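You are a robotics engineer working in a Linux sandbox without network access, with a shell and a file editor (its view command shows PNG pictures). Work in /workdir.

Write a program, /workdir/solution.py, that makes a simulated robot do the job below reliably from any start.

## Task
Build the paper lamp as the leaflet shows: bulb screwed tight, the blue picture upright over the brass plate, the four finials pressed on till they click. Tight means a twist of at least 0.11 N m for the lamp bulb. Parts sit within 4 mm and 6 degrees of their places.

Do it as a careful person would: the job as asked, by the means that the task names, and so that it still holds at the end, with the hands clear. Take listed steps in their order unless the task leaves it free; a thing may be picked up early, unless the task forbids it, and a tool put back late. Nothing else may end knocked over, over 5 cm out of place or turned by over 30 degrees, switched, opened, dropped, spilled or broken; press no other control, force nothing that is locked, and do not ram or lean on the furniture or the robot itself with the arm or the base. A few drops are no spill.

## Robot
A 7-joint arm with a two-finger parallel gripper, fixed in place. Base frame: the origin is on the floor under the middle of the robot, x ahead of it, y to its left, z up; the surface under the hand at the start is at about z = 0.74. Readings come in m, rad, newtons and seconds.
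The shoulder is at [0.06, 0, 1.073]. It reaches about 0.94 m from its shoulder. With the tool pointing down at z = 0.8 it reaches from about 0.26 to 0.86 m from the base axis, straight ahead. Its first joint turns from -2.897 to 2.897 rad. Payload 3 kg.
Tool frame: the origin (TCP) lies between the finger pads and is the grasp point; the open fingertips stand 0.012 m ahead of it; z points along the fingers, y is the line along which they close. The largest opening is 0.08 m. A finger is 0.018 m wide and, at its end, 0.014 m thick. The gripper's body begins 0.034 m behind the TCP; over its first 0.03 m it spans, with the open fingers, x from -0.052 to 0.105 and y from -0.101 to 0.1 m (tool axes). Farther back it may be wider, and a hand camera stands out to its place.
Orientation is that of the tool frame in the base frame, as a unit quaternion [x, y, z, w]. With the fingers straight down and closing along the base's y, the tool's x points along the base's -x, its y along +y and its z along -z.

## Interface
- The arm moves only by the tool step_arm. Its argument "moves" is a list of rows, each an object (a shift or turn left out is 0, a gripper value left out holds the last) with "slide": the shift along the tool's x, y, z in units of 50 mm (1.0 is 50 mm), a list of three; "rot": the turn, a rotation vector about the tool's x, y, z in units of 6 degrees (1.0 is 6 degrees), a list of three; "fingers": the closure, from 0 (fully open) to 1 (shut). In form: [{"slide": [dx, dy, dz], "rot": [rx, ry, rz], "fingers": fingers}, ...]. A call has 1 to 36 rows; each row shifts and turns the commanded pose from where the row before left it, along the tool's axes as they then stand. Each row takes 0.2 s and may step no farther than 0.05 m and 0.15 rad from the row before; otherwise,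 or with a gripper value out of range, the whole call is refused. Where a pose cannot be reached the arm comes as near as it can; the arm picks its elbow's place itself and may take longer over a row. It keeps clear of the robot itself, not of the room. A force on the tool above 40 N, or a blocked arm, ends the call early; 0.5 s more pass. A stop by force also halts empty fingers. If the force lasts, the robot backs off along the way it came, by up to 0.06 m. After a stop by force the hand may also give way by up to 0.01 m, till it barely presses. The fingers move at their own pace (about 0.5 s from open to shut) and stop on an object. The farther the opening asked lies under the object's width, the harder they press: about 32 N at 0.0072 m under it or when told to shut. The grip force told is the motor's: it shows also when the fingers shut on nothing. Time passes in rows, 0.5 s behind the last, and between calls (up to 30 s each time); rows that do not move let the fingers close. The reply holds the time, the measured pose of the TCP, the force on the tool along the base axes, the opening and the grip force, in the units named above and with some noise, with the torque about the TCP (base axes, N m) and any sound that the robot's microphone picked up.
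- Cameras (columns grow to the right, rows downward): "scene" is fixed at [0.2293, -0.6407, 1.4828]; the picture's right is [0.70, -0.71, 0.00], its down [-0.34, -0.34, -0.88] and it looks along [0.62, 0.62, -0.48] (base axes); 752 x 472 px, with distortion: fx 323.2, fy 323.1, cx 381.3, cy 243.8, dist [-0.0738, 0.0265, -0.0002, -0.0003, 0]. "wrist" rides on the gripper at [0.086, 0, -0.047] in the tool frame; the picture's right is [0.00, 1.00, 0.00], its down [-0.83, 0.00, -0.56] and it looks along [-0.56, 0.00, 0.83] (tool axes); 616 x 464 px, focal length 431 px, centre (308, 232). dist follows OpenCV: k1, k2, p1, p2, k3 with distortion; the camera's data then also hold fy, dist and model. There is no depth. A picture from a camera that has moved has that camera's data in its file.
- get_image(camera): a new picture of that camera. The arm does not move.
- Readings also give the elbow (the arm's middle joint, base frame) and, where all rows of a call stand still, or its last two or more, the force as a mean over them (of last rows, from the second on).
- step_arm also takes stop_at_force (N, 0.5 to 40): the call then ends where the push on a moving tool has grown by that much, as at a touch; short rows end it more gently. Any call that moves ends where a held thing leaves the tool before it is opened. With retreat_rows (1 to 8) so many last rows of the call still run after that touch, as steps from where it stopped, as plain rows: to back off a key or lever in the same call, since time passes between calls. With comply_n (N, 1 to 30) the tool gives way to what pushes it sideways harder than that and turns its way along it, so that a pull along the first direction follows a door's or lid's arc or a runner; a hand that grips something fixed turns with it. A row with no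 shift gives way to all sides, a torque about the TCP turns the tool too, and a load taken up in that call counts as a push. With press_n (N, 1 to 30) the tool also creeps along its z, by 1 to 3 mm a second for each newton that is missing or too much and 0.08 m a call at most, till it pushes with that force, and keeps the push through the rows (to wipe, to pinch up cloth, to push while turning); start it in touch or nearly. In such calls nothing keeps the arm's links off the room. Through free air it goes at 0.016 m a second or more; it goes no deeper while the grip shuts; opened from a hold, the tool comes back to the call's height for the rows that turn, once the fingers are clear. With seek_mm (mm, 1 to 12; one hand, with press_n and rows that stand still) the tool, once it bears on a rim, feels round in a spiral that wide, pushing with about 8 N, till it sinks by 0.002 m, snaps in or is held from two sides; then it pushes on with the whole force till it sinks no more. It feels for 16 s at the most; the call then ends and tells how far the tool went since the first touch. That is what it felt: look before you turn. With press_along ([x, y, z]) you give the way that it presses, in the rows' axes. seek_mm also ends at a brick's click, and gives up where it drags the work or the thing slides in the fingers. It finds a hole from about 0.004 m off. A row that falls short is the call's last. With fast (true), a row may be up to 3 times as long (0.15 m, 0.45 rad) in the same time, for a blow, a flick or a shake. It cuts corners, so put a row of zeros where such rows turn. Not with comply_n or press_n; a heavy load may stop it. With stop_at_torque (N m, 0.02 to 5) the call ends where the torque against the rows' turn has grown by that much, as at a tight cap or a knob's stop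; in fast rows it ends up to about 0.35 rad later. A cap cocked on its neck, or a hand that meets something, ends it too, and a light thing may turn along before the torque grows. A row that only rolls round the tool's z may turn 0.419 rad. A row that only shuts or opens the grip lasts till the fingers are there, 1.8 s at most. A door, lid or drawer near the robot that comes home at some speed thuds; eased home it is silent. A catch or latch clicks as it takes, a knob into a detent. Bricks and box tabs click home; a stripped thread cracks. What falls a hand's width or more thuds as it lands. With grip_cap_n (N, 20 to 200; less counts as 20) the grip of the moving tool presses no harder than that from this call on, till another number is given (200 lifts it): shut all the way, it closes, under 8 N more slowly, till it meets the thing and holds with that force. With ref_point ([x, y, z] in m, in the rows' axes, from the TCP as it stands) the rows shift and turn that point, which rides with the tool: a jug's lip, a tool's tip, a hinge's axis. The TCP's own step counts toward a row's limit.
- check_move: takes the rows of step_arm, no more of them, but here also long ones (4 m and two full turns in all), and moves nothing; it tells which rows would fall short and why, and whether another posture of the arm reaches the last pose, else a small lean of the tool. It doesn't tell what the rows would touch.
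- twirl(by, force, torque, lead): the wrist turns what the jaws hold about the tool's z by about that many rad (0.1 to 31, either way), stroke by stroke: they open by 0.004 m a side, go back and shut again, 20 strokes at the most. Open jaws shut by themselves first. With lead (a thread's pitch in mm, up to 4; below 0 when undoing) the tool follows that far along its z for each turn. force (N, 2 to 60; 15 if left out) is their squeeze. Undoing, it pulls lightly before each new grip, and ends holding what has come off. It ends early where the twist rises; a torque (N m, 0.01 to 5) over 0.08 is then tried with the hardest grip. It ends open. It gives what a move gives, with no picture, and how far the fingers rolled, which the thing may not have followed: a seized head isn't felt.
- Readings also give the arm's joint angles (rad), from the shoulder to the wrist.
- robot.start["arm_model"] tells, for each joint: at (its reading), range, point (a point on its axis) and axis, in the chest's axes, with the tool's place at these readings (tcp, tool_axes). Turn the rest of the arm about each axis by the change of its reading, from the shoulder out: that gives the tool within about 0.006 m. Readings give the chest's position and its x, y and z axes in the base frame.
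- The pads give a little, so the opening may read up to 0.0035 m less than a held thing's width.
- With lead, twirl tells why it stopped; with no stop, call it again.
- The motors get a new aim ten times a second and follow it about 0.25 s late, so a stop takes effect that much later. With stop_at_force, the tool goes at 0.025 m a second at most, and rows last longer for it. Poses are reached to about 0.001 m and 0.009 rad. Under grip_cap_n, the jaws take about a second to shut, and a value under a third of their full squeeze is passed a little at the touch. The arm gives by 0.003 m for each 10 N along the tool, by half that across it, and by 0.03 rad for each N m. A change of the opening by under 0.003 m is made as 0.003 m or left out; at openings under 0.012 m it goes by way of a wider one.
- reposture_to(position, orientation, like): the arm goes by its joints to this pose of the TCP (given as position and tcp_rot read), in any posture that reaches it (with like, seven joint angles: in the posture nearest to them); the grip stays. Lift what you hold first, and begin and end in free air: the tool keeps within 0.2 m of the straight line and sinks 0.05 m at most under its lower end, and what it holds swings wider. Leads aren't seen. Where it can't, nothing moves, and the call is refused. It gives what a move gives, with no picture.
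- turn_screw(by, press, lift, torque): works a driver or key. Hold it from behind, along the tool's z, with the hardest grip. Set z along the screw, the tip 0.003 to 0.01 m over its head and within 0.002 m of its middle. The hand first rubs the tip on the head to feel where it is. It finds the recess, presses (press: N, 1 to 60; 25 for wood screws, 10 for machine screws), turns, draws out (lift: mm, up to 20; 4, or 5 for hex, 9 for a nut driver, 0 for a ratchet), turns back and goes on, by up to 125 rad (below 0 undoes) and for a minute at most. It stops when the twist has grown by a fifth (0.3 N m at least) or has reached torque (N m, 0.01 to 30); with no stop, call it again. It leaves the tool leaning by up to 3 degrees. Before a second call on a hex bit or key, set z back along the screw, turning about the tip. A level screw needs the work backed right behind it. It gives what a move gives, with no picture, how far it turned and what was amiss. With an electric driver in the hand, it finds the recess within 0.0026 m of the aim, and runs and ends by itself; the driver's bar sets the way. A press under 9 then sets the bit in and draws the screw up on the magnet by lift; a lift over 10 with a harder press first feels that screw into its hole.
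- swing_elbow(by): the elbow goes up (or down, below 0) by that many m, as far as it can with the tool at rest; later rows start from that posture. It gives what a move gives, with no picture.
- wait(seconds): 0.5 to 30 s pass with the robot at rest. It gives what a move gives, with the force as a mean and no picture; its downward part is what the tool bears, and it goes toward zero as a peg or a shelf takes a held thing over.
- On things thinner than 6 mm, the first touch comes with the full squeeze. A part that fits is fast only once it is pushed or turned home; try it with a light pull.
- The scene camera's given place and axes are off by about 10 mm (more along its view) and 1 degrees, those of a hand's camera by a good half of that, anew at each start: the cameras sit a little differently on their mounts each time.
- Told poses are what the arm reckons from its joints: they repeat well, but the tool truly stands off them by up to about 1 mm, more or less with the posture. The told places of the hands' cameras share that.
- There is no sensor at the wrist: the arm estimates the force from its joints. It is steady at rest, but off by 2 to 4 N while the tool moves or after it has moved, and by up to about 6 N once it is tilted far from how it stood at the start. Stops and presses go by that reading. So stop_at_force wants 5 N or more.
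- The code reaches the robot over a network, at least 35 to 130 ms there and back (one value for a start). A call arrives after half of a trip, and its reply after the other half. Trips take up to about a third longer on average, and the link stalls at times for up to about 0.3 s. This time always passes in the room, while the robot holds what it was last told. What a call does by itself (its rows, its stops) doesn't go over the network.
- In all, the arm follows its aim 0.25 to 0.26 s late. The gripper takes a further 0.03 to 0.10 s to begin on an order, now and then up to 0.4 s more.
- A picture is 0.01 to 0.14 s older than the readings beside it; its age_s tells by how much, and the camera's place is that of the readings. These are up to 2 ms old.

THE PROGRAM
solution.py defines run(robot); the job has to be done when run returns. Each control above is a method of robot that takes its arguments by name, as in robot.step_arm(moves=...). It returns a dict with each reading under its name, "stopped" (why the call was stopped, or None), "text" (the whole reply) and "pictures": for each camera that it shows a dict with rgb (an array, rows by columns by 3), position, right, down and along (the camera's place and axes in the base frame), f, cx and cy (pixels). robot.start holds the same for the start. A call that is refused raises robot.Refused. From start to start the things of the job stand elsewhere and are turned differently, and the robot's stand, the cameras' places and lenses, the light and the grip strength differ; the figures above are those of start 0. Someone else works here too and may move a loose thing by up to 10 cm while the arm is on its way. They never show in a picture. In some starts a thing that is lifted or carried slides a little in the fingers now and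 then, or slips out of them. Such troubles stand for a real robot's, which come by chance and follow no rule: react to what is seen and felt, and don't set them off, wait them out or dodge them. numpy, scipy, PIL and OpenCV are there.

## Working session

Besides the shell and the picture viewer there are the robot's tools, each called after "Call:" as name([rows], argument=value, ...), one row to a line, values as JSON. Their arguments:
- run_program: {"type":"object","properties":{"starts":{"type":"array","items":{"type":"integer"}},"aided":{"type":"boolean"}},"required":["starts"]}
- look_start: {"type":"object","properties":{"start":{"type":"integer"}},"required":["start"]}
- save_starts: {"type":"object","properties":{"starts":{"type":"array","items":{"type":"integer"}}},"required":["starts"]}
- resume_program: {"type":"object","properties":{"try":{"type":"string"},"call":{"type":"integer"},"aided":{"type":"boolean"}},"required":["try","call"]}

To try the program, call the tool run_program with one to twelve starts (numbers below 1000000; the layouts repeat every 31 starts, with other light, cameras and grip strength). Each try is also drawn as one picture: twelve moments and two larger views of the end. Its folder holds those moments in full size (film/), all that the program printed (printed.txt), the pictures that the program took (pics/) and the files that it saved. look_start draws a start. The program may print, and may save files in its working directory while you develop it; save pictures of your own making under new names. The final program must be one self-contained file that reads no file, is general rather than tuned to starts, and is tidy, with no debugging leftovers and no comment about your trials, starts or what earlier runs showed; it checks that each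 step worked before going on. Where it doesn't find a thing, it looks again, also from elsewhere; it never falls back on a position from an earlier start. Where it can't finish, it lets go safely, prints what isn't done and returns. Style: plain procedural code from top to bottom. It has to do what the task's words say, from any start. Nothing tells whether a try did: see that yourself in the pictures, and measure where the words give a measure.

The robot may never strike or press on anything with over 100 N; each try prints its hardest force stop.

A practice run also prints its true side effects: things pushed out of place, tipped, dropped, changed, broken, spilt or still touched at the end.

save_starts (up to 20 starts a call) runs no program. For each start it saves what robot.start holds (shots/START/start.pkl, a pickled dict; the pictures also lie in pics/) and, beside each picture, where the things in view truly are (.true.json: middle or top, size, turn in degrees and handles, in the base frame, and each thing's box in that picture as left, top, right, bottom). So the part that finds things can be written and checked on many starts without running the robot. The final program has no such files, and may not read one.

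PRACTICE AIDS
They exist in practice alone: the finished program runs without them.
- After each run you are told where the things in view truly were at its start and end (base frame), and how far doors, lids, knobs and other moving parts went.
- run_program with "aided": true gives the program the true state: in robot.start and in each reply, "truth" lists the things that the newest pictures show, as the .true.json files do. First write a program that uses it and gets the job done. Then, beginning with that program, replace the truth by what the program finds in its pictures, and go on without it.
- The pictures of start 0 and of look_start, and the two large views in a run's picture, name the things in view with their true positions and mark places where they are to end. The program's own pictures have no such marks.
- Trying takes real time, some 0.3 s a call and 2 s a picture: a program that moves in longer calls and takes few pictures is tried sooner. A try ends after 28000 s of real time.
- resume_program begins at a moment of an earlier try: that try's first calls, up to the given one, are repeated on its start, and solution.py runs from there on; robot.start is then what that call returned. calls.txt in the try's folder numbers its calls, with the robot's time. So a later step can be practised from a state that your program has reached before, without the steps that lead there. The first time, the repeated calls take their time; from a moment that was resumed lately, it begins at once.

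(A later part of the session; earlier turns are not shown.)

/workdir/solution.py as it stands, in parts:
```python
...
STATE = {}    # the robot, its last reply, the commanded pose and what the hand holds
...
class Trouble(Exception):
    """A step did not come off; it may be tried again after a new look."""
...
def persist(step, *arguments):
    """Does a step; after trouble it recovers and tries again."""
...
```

View /workdir/runs/018_start156/film.png

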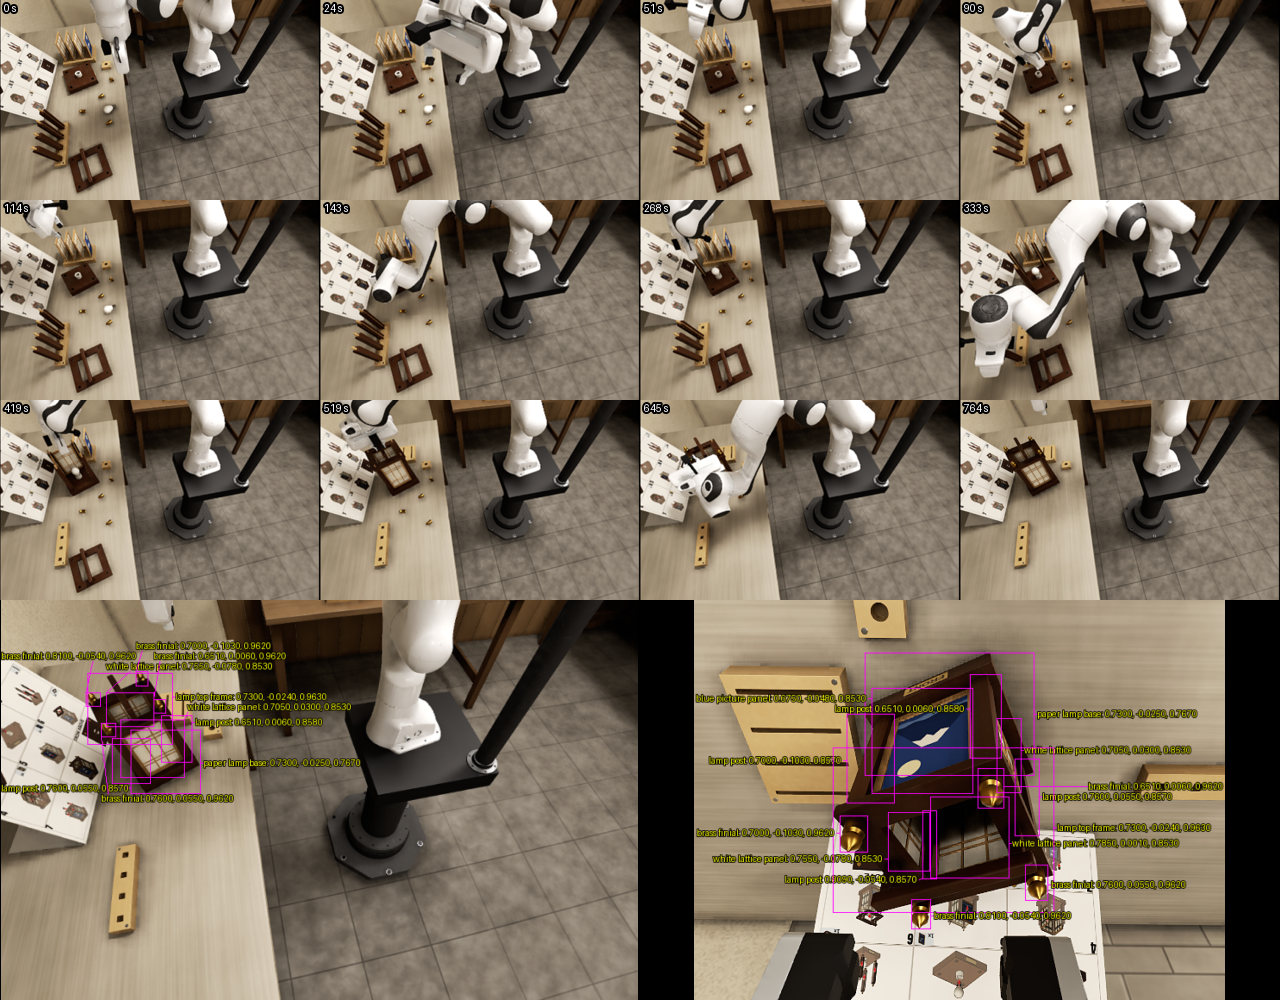

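```bash
cd /workdir; cut -c1-200 runs/018_start156/log.txt | grep -v "repo \[" | awk 'NR>30' | head -170
```

```text
  52.3 search finial:0 True [(0.87, 657), (0.58, 433)] [700.42 189.6  748.88]
  52.3 search finial:1 True [(0.82, 680), (0.56, 474)] [550.33  24.78 748.8 ]
  52.3 search finial:2 True [(0.85, 681), (0.52, 410)] [604.08 106.79 749.03]
  52.3 search finial:3 True [(0.85, 317), (0.58, 217)] [569.55 270.   748.97]
  52.3   #35 repo  [ 715.8  256.9 1036.5] F [ 1. -2. -1.] g 80.0 
  72.7   #37 picture
  72.7   #38 repo  [ 716.9  424.4 1037.1] F [ 0. -0. -0.] g 80.0 
  77.6   #40 picture
  77.6 match post:0 [ 6.11 -2.53 -2.67   nan] True
  77.6 match post:1 [-2.52 -2.39  0.68   nan] True
  77.6 match post:2 [ 3.65  4.02 -2.03   nan] True
  77.6 match post:3 [-2.45  3.46  5.63   nan] True
  77.6   #41 repo  [ 608.1 -221.3 1081. ] F [ 0.  1. -3.] g 80.0 
  82.7   #43 picture
  82.7 SITE [728.87 -26.26 773.11] from [728.87 -36.26 773.11]
  82.7 TAKE base at [728.87 -36.26 773.11] lean 0 w 0.052000000000000005
  82.7   #44 step  [ 608.3 -220.9 1080.9] F [ 0.  1. -2.] g 51.9 
  87.5   #45 repo  [728.8 -36.7 859.1] F [-0.  0. -0.] g 51.9 
  91.3   #47 picture
  91.3 follow base True (0.99, 1690) est-true [-1.1  -0.35  0.49] dyaw -0.4 tilt est 0.0 true 0
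  91.3   #48 step  [727.7 -35.9 824.5] F [1. 1. 0.] g 51.9 
  93.2   #49 step {'stop_at_force': 10} [728.5 -36.  789.2] F [ 0. -2.  2.] g 51.9 
  95.3   #50 step  [728.3 -36.1 789. ] F [ 1. -1.  1.] g 30.8 
  96.3   #51 step  [727.4 -36.8 828.7] F [  0.  -1. -16.] g 29.6 
  97.9 PUT DOWN [728.87 -26.26 773.11]
  97.9   #52 step  [727.7 -36.7 860. ] F [  0.   0. -14.] g 29.6 
  99.6   #53 repo  [729.1 -26.5 860.9] F [  1.   1. -14.] g 29.6 
 100.4   #54 step  [729.3 -25.7 829. ] F [  0.  -3. -14.] g 29.6 
 101.5   #55 step  [729.6 -26.1 797. ] F [  1.  -1. -13.] g 29.6 
 102.9   #56 step {'stop_at_force': 6} [729.4 -25.8 790.1] F [  2.   0. -10.] g 29.6 ['stopped in row 7: the force on the tool changed by as much as was asked; th']
 104.9 lower rest 1.5
 104.9   #57 step  [728.4 -25.4 789. ] F [ 0. -1. -0.] g 51.5 
 106.7   #58 step  [729.1 -25.4 848.8] F [ 0. -2. -2.] g 51.5 
 108.4   #59 repo  [ 696.5  -25.5 1067. ] F [-1.  1. -1.] g 51.5 
 111.8   #61 picture
 111.8 follow base True (1.0, 1051) est-true [-0.85 -0.19 -0.41] dyaw 0.1 tilt est 0.0 true 0
 111.8 TAKE bulb at [545.84 186.72 746.97] lean 10 w 0.055999999999999994
 111.8   #62 step  [ 696.4  -25.6 1066.7] F [ 0.  1. -1.] g 55.4 
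 114.4   #63 repo  [596.1 214.7 828.5] F [ 1.  0. -1.] g 55.4 
 120.9   #65 picture
 120.9 follow bulb True (0.95, 371) est-true [1.12 0.14 1.01] dyaw -133.9 tilt est 75.0 true 75
 120.9   #66 step  [591.7 213.  794. ] F [ 2. -1. -0.] g 55.4 
 122.1   #67 step {'stop_at_force': 10} [586.6 209.4 759.1] F [ 1.  1. -1.] g 55.4 
 124.3   #68 step  [586.7 209.5 759.2] F [ 0. -1. -0.] g 36.3 
 125.8   #69 step  [586.4 209.9 799.2] F [ 0. -0. -1.] g 36.3 
 128.8   #71 picture
 128.8 load bulb [(0.17, 43), (0.44, 115)] change [-0.  0.  0.] [0. 0. 0.] est-true [ 0.18 -0.66  1.18] dyaw -133.7 tilt est 74.9 true 75
 128.8   #72 step  [585.9 209.2 919.8] F [-0. -0.  0.] g 36.3 
 130.5   #73 repo  [729.6 -25.8 919.9] F [0. 1. 2.] g 36.3 
 135.2   #74 step  [730.  -25.8 861.1] F [-2.  1.  3.] g 36.3 
 137.5   #76 picture
 137.5 load bulb [(0.92, 243), (1.0, 267)] change [ 0.71 -0.19  0.75] [-0. -0. -0.] est-true [-0.89 -0.64  0.29] dyaw -165.1 tilt est 0.1 true 0
 137.5 follow base True (0.97, 967) est-true [-1.07 -0.36  0.86] dyaw 0.1 tilt est 0.0 true 0
 137.5   #77 step  [729.4 -24.6 849.1] F [1. 3. 3.] g 36.3 
 138.8   #78 step {'stop_at_force': 6} [730.2 -24.5 830.6] F [0. 1. 4.] g 36.3 ['stopped in row 13: the force on the tool changed by as much as was asked; t']
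 142.1 lower rest 0.5
 142.1   #79 step  [730.2 -24.5 830.5] F [0. 1. 4.] g 56.2 
 143.1   #80 step  [725.6  29.1 855.8] F [-1.  0.  1.] g 56.2 
 144.5   #81 step  [725.7  29.  855.7] F [-1.  0.  1.] g 56.2 
 145.4   #82 step  [725.4  29.2 918.8] F [0. 2. 2.] g 56.2 
 146.4   #83 repo  [729.7 -25.4 900.1] F [ 0. -0.  1.] g 56.2 
 150.0   #85 picture
 150.0 follow base True (0.97, 1403) est-true [-1.31 -0.62  0.36] dyaw 0.1 tilt est 0.0 true 0
 150.0   #86 step {'stop_at_force': 10} [728.4 -26.3 829.6] F [-0. -2. -0.] g 56.2 
 153.8   #87 twir {'by': 25, 'force': 15, 'torque': 0.2, 'lead': 3} [730.  -24.8 822.1] F [-1. -1.  0.] g 55.4 ['fingers rolled: 18.5', 'strokes: 7']
 218.8   #88 twir {'by': 25, 'force': 15, 'torque': 0.2, 'lead': 3} [729.6 -24.8 821.8] F [-0.  0. -2.] g 55.8 ['fingers rolled: 0.209', 'strokes: 2', 'stopped: the twist at the wrist rose to the torq
 240.7   #89 step  [729.6 -24.8 821.8] F [-0.  0. -2.] g 59.7 
 241.6   #90 step  [729.5 -24.8 891.9] F [ 0. -1. -0.] g 59.7 
 242.9 TAKE post:3 at [799.85 265.05 764.47] lean 15 w 0.036000000000000004
 242.9   #91 step  [729.6 -24.8 891.7] F [ 0. -1. -1.] g 35.9 
 245.9   #92 repo  [800.  245.9 987.4] F [ 1. -1. -2.] g 35.9 
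 248.7   #93 step  [800.6 256.1 953.3] F [-0. -1. -2.] g 35.9 
 250.4   #94 step {'stop_at_force': 10} [800.1 265.2 919. ] F [ 0. -0. -1.] g 35.9 
 252.5   #95 step  [800.2 265.1 919.2] F [ 0. -0. -1.] g 19.9 
 253.5   #96 step  [799.8 264.9 958.7] F [-1. -0. -2.] g 19.9 
 256.4   #98 picture
 256.4 load post:3 [(0.73, 696), (0.81, 769)] change [-0.12 -0.47  0.03] [ 0.08 -0.01 -0.03] est-true [-0.62  0.01  0.47] dyaw -0.3 tilt est 0.0 true 0
 256.4   #99 step  [ 799.8  264.9 1039.8] F [-2. -2. -4.] g 19.9 
 258.1   #100 repo  [ 808.   -56.1 1039.3] F [-0. -1. -1.] g 19.9 
 259.9   #101 step  [807.5 -55.6 964. ] F [-1.  0. -2.] g 19.9 
 262.5   #103 picture
 262.5 load post:3 [(0.79, 719), (0.77, 699)] change [-0.16  0.15  0.05] [ 0.01 -0.01 -0.  ] est-true [ 0.46 -0.37  0.8 ] dyaw 0.2 tilt est 0.1 true 0
 262.5 follow base True (0.95, 521) est-true [-1.58 -0.17  0.24] dyaw 0.1 tilt est 0.0 true 0
 262.5   #104 step  [807.5 -55.3 951.5] F [ 0. -2. -2.] g 19.9 
 263.7   #105 step {'stop_at_force': 6} [808.2 -54.7 929.2] F [-0. -0. -2.] g 19.9 ['stopped in row 16: the force on the tool changed by as much as was asked; t']
 267.5 lower rest 1.2
 267.5   #106 step  [807.4 -54.5 929.1] F [-0. -1. -1.] g 35.9 
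 268.6   #107 step  [793.3 -61.2 986.9] F [ 0. -2.  1.] g 35.9 
 270.1 TAKE post:1 at [800.02 365.04 764.47] lean 15 w 0.036000000000000004
 270.1   #108 step  [793.4 -61.2 986.7] F [ 0. -2.  1.] g 35.9 
 272.4   #109 repo  [782.2 365.1 986.6] F [-0. -2. -0.] g 35.9 
 275.9   #110 step  [791.6 365.5 953.4] F [-0. -2. -1.] g 35.9 
 276.9   #111 step {'stop_at_force': 10} [799.9 365.1 918.6] F [-1. -2. -1.] g 35.9 
 278.9   #112 step  [799.9 365.1 918.8] F [-1. -2. -1.] g 19.9 
 279.9   #113 step  [800.  364.9 958.9] F [-1. -1. -0.] g 19.9 
 282.9   #115 picture
 282.9 load post:1 [(0.71, 318), (0.66, 324)] change [-0.05 -0.4  -0.01] [ 0.03 -0.01  0.  ] est-true [-0.77 -0.6   0.91] dyaw -0.2 tilt est 0.1 true 0
 282.9   #116 step  [ 745.9  339.8 1161.2] F [-0.  0. -0.] g 19.9 
 285.3   #117 repo  [ 758.3   53.7 1159.8] F [ 1. -1. -0.] g 19.9 
 287.3   #118 step  [758.3  54.  963.4] F [ 0. -0. -0.] g 19.9 
 290.6   #120 picture
 290.6 load post:1 [(0.78, 366), (0.79, 352)] change [-0.19  0.01 -0.04] [ 0.   -0.01 -0.  ] est-true [-0.66 -0.37 -0.03] dyaw 0.3 tilt est 0.2 true 0
 290.6 follow base True (0.98, 987) est-true [-0.09 -0.8   0.83] dyaw 0.2 tilt est 0.0 true 0
 290.6   #121 step  [759.7  53.6 952.1] F [ 1.  0. -2.] g 19.9 
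 291.9   #122 step {'stop_at_force': 6} [760.1  54.3 928.9] F [ 1. -1. -0.] g 19.9 ['stopped in row 16: the force on the tool changed by as much as was asked; t']
 295.6 lower rest 0.7
 295.6   #123 step  [760.1  54.3 928.9] F [ 0. -1. -1.] g 35.9 
 296.6   #124 step  [752.5  68.1 986.6] F [-0.  0.  0.] g 35.9 
 298.2 TAKE post:2 at [799.94 315.04 764.47] lean 15 w 0.036000000000000004
 298.2   #125 step  [752.6  67.8 986.5] F [-0.  0.  0.] g 35.9 
 299.9   #126 repo  [799.9 296.1 987.9] F [-0.  2. -0.] g 35.9 
 302.6   #127 step  [800.2 306.1 953.3] F [-0. -2. -1.] g 35.9 
 304.4   #128 step {'stop_at_force': 10} [799.8 314.9 919.9] F [ 0.  0. -2.] g 35.9 
 306.4   #129 step  [799.8 314.9 919.7] F [ 0. -0. -2.] g 19.5 
 307.4   #130 step  [799.5 314.5 960. ] F [-1. -0. -2.] g 19.5 
 310.4   #132 picture
 310.4 load post:2 [(0.58, 547), (0.68, 649)] change [-1.14 -0.63 -0.  ] [ 0.09  0.75 -0.03] est-true [-1.17  0.19  0.18] dyaw -0.3 tilt est 0.9 true 0
 310.4   #133 step  [ 743.6  293.7 1160.1] F [ 0.  0. -1.] g 19.5 
 312.8   #134 repo  [ 698.4 -106.1 1160.7] F [ 0. -2. -1.] g 19.5 
 314.8   #135 step  [ 697.9 -104.4  965.5] F [ 0. -2. -2.] g 19.5 
 318.2   #137 picture
 318.2 load post:2 [(0.67, 497), (0.71, 539)] change [0.02 0.03 0.01] [ 0.04  0.01 -0.01] est-true [-0.1  -0.13  1.07] dyaw 0.2 tilt est 0.1 true 1
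 318.2 follow base True (0.75, 937) est-true [-1.32 -0.58  0.53] dyaw -0.0 tilt est 0.0 true 0
 318.2   #138 step  [ 696.4 -104.4  953.1] F [ 0. -2. -1.] g 19.5 
 319.4   #139 step {'stop_at_force': 6} [ 696.9 -104.8  929.7] F [-1. -0. -0.] g 19.5 ['stopped in row 14: the force on the tool changed by as much as was asked; t']
 322.9 lower rest 1.2
 322.9   #140 step  [ 696.9 -104.8  929.6] F [-1. -0. -1.] g 35.5 
 323.9   #141 step  [ 680.8 -111.5  987. ] F [-1. -1. -3.] g 35.5 
 325.6 TAKE post:0 at [800.11 415.04 764.47] lean 30 w 0.036000000000000004
 325.6   #142 step  [ 681.  -111.5  987. ] F [-1. -0. -3.] g 35.5 
 326.9   #143 repo  [765.1 415.3 980.2] F [ 0. -3. -2.] g 35.5 
 329.8   #144 step  [783.2 415.2 950.1] F [-1. -2. -0.] g 35.5 
 331.0   #145 step {'stop_at_force': 10} [800.5 414.9 919.1] F [ 1. -2.  0.] g 35.5 
 333.2   #146 step  [800.4 414.9 919.2] F [ 1. -2.  0.] g 19.5 
 334.6   #147 step  [800.4 414.4 959. ] F [-1. -2. -0.] g 19.5 
 337.6   #149 picture
 337.6 load post:0 [(0.66, 202), (0.64, 197)] change [ 0.   -0.47  0.01] [0.04 0.01 0.02] est-true [-0.78 -1.06  0.32] dyaw -0.1 tilt est 0.2 true 0
 337.6   #150 step  [ 800.6  414.1 1039.2] F [-1. -2. -1.] g 19.5 
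 339.2   #151 repo  [ 648.5    4.1 1040.1] F [ 1. -1. -0.] g 19.5 
 341.8   #152 step  [649.5   4.8 964.3] F [ 1. -1. -0.] g 19.5 
 344.4   #154 picture
 344.4 load post:0 [(0.8, 242), (0.75, 227)] change [-0.2   0.03 -0.12] [-0.   -0.02 -0.  ] est-true [-0.45  0.05  0.01] dyaw -0.1 tilt est 0.2 true 0
 344.4 follow base True (0.95, 1343) est-true [ 0.03 -0.54  0.42] dyaw 0.1 tilt est 0.0 true 0
 344.4   #155 step  [650.2   4.6 951.9] F [ 0. -0.  1.] g 19.5 
 345.6   #156 step {'stop_at_force': 6} [650.5   4.6 929.2] F [-1.  2.  2.] g 19.5 ['stopped in row 15: the force on the tool changed by as much as was asked; t']
 349.3 lower rest 1.1
 349.3   #157 step  [650.5   3.8 929.2] F [-0.  1.  1.] g 35.5 
 350.3   #158 step  [638.   31.9 981. ] F [0. 0. 1.] g 35.5 
 352.0 TAKE panel:2 at [ 761.19 -221.07  746.45] lean 0 w 0.030000000000000002
 352.0   #159 step  [638.2  31.8 980.9] F [0. 0. 1.] g 29.6 
 353.5   #160 repo  [ 761.  -221.2  968.3] F [-1. -1. -1.] g 29.6 
 355.6   #161 step  [ 761.5 -221.   933.6] F [ 1. -1. -1.] g 29.6 
 356.7   #162 step {'stop_at_force': 10} [ 761.4 -220.7  898.4] F [-1. -0.  0.] g 29.6 
 358.9   #163 step  [ 761.6 -220.9  898.7] F [ 0. -1. -0.] g 4.3 
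 359.9   #164 step  [ 761.3 -220.8  937.9] F [ 1.  0. -1.] g 4.3 
 362.9   #166 picture
 362.9 load panel:2 [(0.68, 238), (0.85, 311)] change [ 0.22 -0.17  0.64] [ 0.03 -0.33  0.03] est-true [-1.46 -1.08  0.12] dyaw 0.3 tilt est 0.5 true 0
 362.9   #167 step  [ 761.4 -221.5 1161.5] F [ 0.  0. -1.] g 4.3 
 365.1   #168 repo  [ 785.1   -1.9 1160.4] F [0. 0. 0.] g 4.3 
 370.0   #169 step  [ 785.1   -2.3 1107.3] F [-1.  1. -1.] g 4.3 
 372.3   #171 picture
 372.3 load panel:2 [(0.68, 444), (0.75, 518)] change [ 0.14 -0.1   0.09] [ 0.04  0.01 -0.02] est-true [-0.22 -0.28 -0.64] dyaw 0.2 tilt est 0.1 true 1
 372.3 follow base True (0.86, 788) est-true [-0.41  0.04  0.25] dyaw -0.3 tilt est 0.0 true 0
 372.3   #172 step  [ 785.4   -2.  1094.8] F [2. 1. 0.] g 4.3 
 373.6   #173 step {'stop_at_force': 6} [ 785.    -2.1 1062.3] F [0. 1. 0.] g 4.3 
 377.6   #174 step {'stop_at_force': 7} [785.7  -1.  927.4] F [ 1. -0. -0.] g 4.3 ['stopped in row 36: the force on the tool changed by as much as was asked; t']
 385.5 lower rest 1.2
 385.5   #175 step  [785.1  -0.8 927.2] F [ 2.  0. -0.] g 30.4 
 386.5   #176 step  [784.6  -0.8 987.1] F [ 0. -1. -1.] g 30.4 
 388.2 TAKE panel:3 at [ 811.18 -220.96  746.45] lean 10 w 0.030000000000000002
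```

```bash
cd /workdir; cut -c1-220 runs/018_start156/log.txt | awk '$1>470' | grep -v "picture$" | grep -v "step  \[\|repo  \[" | head -100; tail -1 runs/018_start156/log.txt; cat /tmp/dry.txt
```

```text
 475.9 load panel:0 [(0.67, 496), (0.94, 647)] change [ 0.4  -0.36  1.11] [ 0.09 -0.36  0.03] est-true [-0.03 -1.43  0.02] dyaw 0.0 tilt est 0.2 true 0
 475.9 follow base True (0.9, 990) est-true [ 0.22 -1.05  0.51] dyaw 0.2 tilt est 0.0 true 0
 477.2   #227 step {'stop_at_force': 6} [ 675.5  -50.1 1061.2] F [ 1. -0.  0.] g 4.3 
 481.2   #228 step {'stop_at_force': 7} [675.9 -50.8 925.9] F [-1. -0.  1.] g 4.3 ['stopped in row 36: the force on the tool changed by as much as was asked; t']
 489.0 lower rest -0.1
 491.7 TAKE frame at [678.15 466.07 740.4 ] lean 0 w 0.04
 497.8 follow frame True (0.71, 1361) est-true [-0.1  -0.9  -0.61] dyaw 179.8 tilt est 0.0 true 0
 499.0   #237 step {'stop_at_force': 10} [678.  465.7 791.3] F [-0. -1. -1.] g 40.2 
 505.2 load frame [(0.28, 432), (0.51, 814)] change [ 0.99 -0.08 -1.35] [ 0.01  0.5  -0.04] est-true [-0.8  -1.75  0.87] dyaw 179.7 tilt est 0.7 true 0
 513.6 load frame [(0.33, 490), (0.44, 587)] change [-0. -0.  0.] [0. 0. 0.] est-true [ 0.11 -1.94  0.96] dyaw -179.8 tilt est 0.0 true 1
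 513.6 follow base False (0.0, 0) est-true [ 0.22 -1.05  0.51] dyaw 0.2 tilt est 0.0 true 0
 514.9   #248 step {'stop_at_force': 6} [730.4 -25.5 984.8] F [-0. -0.  4.] g 13.7 
 518.9   #249 step {'stop_at_force': 7} [730.4 -25.5 984.7] F [ 1.  0. -0.] g 13.7 ['stopped in row 4: the force on the tool changed by as much as was asked; th']
 520.4 lower rest 1.1
 522.8 TAKE finial:3 at [569.55 270.   748.97] lean 0 w 0.034
 533.0 follow finial:3 True (0.62, 185) est-true [-1.36 -1.03 -0.37] dyaw 176.1 tilt est 90.0 true 91
 534.3   #258 step {'stop_at_force': 10} [581.7 275.7 753.2] F [-0. -0. -1.] g 33.9 
 540.5 load finial:3 [(0.77, 174), (0.71, 183)] change [-0.51 -0.26 -0.77] [ 0.  0. -0.] est-true [-0.39 -0.8   0.77] dyaw 28.7 tilt est 90.0 true 91
 551.3 follow base True (0.6, 963) est-true [-0.1   1.02  0.55] dyaw -0.4 tilt est 0.0 true 0
 552.6   #270 step {'stop_at_force': 5} [ 697.5 -106.6  960.8] F [-2. -3. -2.] g 16.8 
 558.0 TAKE finial:3 at [ 698.88 -102.96  947.55] lean 0 w 0.034
 568.1   #279 step {'stop_at_force': 10} [ 699.3 -102.6  963.9] F [ 1.  0. -0.] g 33.9 
 573.9 load finial:3 [(0.76, 76), (0.85, 86)] change [ 0.27 -0.16  0.29] [ 0.  0. -0.] est-true [-1.17  0.08 -0.02] dyaw -177.4 tilt est 0.1 true 0
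 581.8 load finial:3 [(0.72, 84), (0.72, 84)] change [ 0.16 -0.01  0.19] [-0.  0.  0.] est-true [-0.27 -0.7   0.25] dyaw -177.8 tilt est 0.1 true 0
 581.8 follow base True (0.69, 1526) est-true [-0.32 -0.15  1.44] dyaw -0.0 tilt est 0.0 true 0
 583.1   #290 step {'stop_at_force': 6} [808.5 -55.8 964. ] F [-0.  0.  1.] g 17.2 ['stopped in row 13: the force on the tool changed by as much as was asked; t']
 586.3 lower rest 0.6
 586.3   #291 step {'press_n': 20} [809.7 -55.4 962.6] F [ 1.  1. 20.] g 17.2 ['heard: snap']
 592.3 TAKE finial:0 at [700.42 189.6  748.88] lean 0 w 0.034
 598.5 follow finial:0 True (0.74, 226) est-true [-0.28 -0.01 -0.42] dyaw -31.2 tilt est 90.0 true 91
 599.7   #300 step {'stop_at_force': 10} [714.4 187.3 753.2] F [ 0. -1. -0.] g 33.9 
 605.9 load finial:0 [(0.35, 121), (0.37, 129)] change [ 0. -0.  0.] [0. 0. 0.] est-true [-1.47 -0.9  -0.02] dyaw -11.6 tilt est 89.9 true 91
 615.4 load finial:0 [(0.4, 136), (0.48, 164)] change [ 0. -0.  0.] [0. 0. 0.] est-true [-0.83  0.04 -1.28] dyaw 178.4 tilt est 0.1 true 1
 615.4 follow base True (0.64, 791) est-true [ 0.72 -0.15  0.56] dyaw 0.0 tilt est 0.0 true 0
 616.6   #311 step {'stop_at_force': 6} [648.8   7.8 959.7] F [0. 0. 5.] g 16.4 ['stopped in row 12: the force on the tool changed by as much as was asked; t']
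 619.8 lower rest 0.8
 619.8   #312 step {'press_n': 20} [649.    7.8 958.4] F [-1.  1. 20.] g 16.4 ['heard: snap']
 625.7 TAKE finial:1 at [550.33  24.78 748.8 ] lean 15 w 0.034
 630.6 follow finial:1 True (0.73, 216) est-true [ 0.41 -0.86 -0.54] dyaw -174.6 tilt est 90.0 true 91
 631.8   #320 step {'stop_at_force': 10} [558.3  10.  755.7] F [ 2. -0.  0.] g 33.5 
 637.7 load finial:1 [(0.44, 91), (0.58, 108)] change [-0.76 -0.26 -0.46] [ 0.   -0.54 -0.  ] est-true [-0.78  0.13 -1.24] dyaw 156.8 tilt est 90.3 true 91
 646.7 load finial:1 [(0.26, 50), (0.38, 69)] change [-0. -0.  0.] [0. 0. 0.] est-true [-0.74 -0.59 -0.88] dyaw -178.0 tilt est 0.0 true 1
 646.7 follow base True (0.65, 566) est-true [0.28 0.65 0.62] dyaw -0.8 tilt est 0.0 true 0
 648.0   #332 step {'stop_at_force': 6} [758.9  60.6 963.3] F [0. 1. 5.] g 16.8 ['stopped in row 12: the force on the tool changed by as much as was asked; t']
 651.0 lower rest 1.5
 651.0   #333 step {'press_n': 20} [759.7  59.9 961.9] F [-2.  1. 20.] g 16.8 ['heard: snap']
 656.6 TAKE finial:2 at [604.08 106.79 749.03] lean 20 w 0.034
 670.4 follow finial:2 True (0.71, 203) est-true [-0.53 -0.47 -0.18] dyaw -92.6 tilt est 90.0 true 91
 671.7   #344 step {'stop_at_force': 10} [618.3 113.9 756.3] F [2. 0. 1.] g 33.9 
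 676.5 PUT DOWN [602.17 144.32 749.03]
 683.2   #351 step {'stop_at_force': 6} [617.3 144.1 755.6] F [1. 0. 1.] g 16.8 ['stopped in row 7: the force on the tool changed by as much as was asked; th']
 685.1 lower rest -0.2
 687.8 TAKE finial:2 at [602.17 144.32 749.03] lean 0 w 0.034
 695.3 follow finial:2 True (0.76, 226) est-true [-0.67 -0.37 -0.43] dyaw 106.1 tilt est 90.0 true 90
 695.3 PRINT Trouble: the finial has moved.
 721.3 follow base True (0.67, 3335) 
 721.3 follow finial:2 True (0.87, 325) 
 721.3 TAKE finial:2 at [597.14 140.28 748.7 ] lean 0 w 0.034
 729.5 follow finial:2 True (0.75, 225) est-true [-0.38 -0.26 -0.68] dyaw 99.3 tilt est 90.0 true 90
 730.7   #385 step {'stop_at_force': 10} [610.2 145.9 753.2] F [-1. -0.  1.] g 33.9 
 736.9 load finial:2 [(0.74, 182), (0.74, 185)] change [-0.21 -0.3  -0.37] [ 0.  0. -0.] est-true [-0.19 -0.3  -0.09] dyaw -133.7 tilt est 89.9 true 90
 747.6 load finial:2 [(0.69, 119), (0.66, 114)] change [-0.09 -0.11 -0.18] [ 0.  0. -0.] est-true [-0.51  0.22  0.1 ] dyaw -150.3 tilt est 0.1 true 0
 747.6 follow base True (0.53, 936) est-true [-0.4   0.81  0.28] dyaw -0.2 tilt est 0.0 true 0
 748.8   #397 step {'stop_at_force': 6} [ 697.3 -107.3  959.8] F [-1. -3. -1.] g 16.4 ['stopped in row 12: the force on the tool changed by as much as was asked; t']
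 751.9 lower rest 1.5
 751.9   #398 step {'press_n': 20} [ 698.2 -107.   957.9] F [-4. -4. 19.] g 16.4 ['heard: snap']
 757.6 PRINT The lamp is built.
 764.1 real 711.7195386886597
 764.1 real 711.7195386886597
0 FAILED 8s fi2/0 ->108 fi3/0 ->258 Trouble: the hand cannot get at the bulb. Trouble: the hand cannot get at the bulb.
1 ok 31s bae/0 ->10 bub/0 po3/30 fi1/0 park fi1/0 fi0/0 fi2/15 fi3/20 ->73 fi3/0
2 FAILED 18s fi0E/0 ->360 bub/0 fi1/15 fi0/0 fi3/15 Trouble: no free route. ->0 Trouble: no free route.
3 ok 36s fi0/0 ->135 fi1/0 ->101 bae/0 ->58 bub/0 po2/30 po3/30 fi0/0 park fi0/0 fi1/15 fi2/0 fi3/0
4 FAILED 44s fi0/20 ->232 bub/30 po2/30 po3/30 fi3/0 park fi3/0 fi0/15 fi1/0 fi2/20 ->209 Trouble: no free route. ->0 fi2/20 ->209 Trouble: no free route.
5 ok 29s bub/30 fi0/0 park fi0/15 fi2/15 fi1/0 fi3/20 ->98 fi3/0
6 FAILED 6s fi0/0 ->60 Trouble: the hand cannot get at the bulb. Trouble: the hand cannot get at the bulb.
7 ok 31s fi2/0 ->150 fi3E/0 ->206 bae/0 ->30 fi0/0 ->108 bub/0 fi2/0 fi1/15 fi3/0 fi0/0
8 FAILED 39s bub/30 fi1/45 fi0/0 fi3/20 ->30 fi3/0 Trouble: the hand cannot get at the finial. Trouble: the hand cannot get at the finial.
9 ok 30s fi1/0 ->155 bub/0 fi1/0 fi3/0 fi0E/40 ->92 fi0/0 fi2/20 ->157 fi2/0
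10 FAILED 16s bub/40 fi1/0 fi0/0 fi2/15 Trouble: no free route. ->0 Trouble: no free route.
11 FAILED 28s bae/0 ->36 bub/0 ->54 bub/0 fi3/15 fi1/0 fi0/15 Trouble: no free route. fi0/15 Trouble: no free route.
12 FAILED 33s fi0/0 ->162 fi2/0 ->242 bub/0 fi0/15 fi2/0 fi3/0 Trouble: the hand cannot get at the finial. Trouble: the hand cannot get at the finial.
13 ok 32s fi0/20 ->232 bub/20 fi1/0 park fi1/0 fi3/0 fi0/0 fi2E/0 ->95 fi2/0
14 ok 27s fi2E/20 ->85 bub/0 po3/30 fi2/0 park fi2/0 fi0/15 fi3/15 fi1/20 ->95 fi1/0
15 FAILED 23s bub/0 ->404 bub/0 fi3/15 park Trouble: no free route. ->0 fi3/15 park fi3/0 fi2/15 Trouble: no free route.
16 FAILED 32s fi2/0 ->243 fi3/0 ->217 bub/0 fi2/0 fi3/15 fi1/15 Trouble: the hand cannot get at the finial. Trouble: the hand cannot get at the finial.
17 FAILED 11s fi3/0 ->67 bae/0 ->67 Trouble: the hand cannot get at the bulb. Trouble: the hand cannot get at the bulb.
18 ok 29s fi1/20 ->210 fi3/20 ->203 bub/0 fi3/0 park fi3/15 fi1/45 fi2/0 fi0/0
19 ok 36s bae/0 ->36 bub/0 ->45 bub/0 fi1/0 park fi1/0 fi0/15 fi2/0 fi3/20 ->52 fi3/0
20 ok 29s fi1/0 ->117 bae/0 ->32 bub/0 fi2/0 park fi2/0 fi0/0 fi3/0 fi1/0
21 FAILED 15s fi0/20 ->194 fi1/0 ->120 bae/0 ->102 Trouble: the hand cannot get at the bulb. Trouble: the hand cannot get at the bulb.
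22 ok 27s bae/0 ->40 bub/0 ->30 bub/0 po3/30 fi2/45 fi3/0 fi1/30 fi0/20 ->91 fi0/0
23 ok 22s bae/0 ->22 bub/0 po3/30 fi2/15 fi1/30 fi3/0 fi0E/0 ->80 fi0/0
24 ok 23s fi0/0 ->200 bae/0 ->10 bub/10 fi1/45 fi3/15 fi0/0 fi2/15
25 ok 19s fi3/0 ->95 bub/0 fi3/0 fi0/0 fi1/15 fi2/45
26 ok 25s bae/0 ->32 bub/0 fi2/0 park fi2/0 fi3/15 fi1/15 fi0/15
27 FAILED 30s fi1/0 ->182 fi3/0 ->70 bae/0 ->112 bub/0 po3/30 fi3/0 park fi3/0 fi0/0 fi1/0 Trouble: no free route. fi1/0 Trouble: no free route.
28 ok 28s fi1/0 ->170 fi3/20 ->229 bub/0 fi3/45 fi1/0 fi2/15 fi0/40 ->90 fi0/0
29 ok 32s fi3/0 ->175 bae/0 ->20 bub/10 fi1/45 fi3/15 fi2/0 fi0/0 ->124 fi0/0
30 ok 19s fi0/0 ->176 bub/10 fi3/0 fi0/0 fi1/0 fi2/45
```

```bash
cd /workdir; mkdir -p dev/stock; cp runs/018_start156/stock.pk dev/stock/1.pk; cat > dev/stockonly.py <<'E'

def build():
    persist(take_stock); raise Trouble('x')
look_at0=look_at
def look_at(*a):
    return [] if 'picture' in STATE else look_at0(*a)
E
cat src/*.py dev/log.py dev/stockonly.py > solution.py
```

```text
(no output)
```

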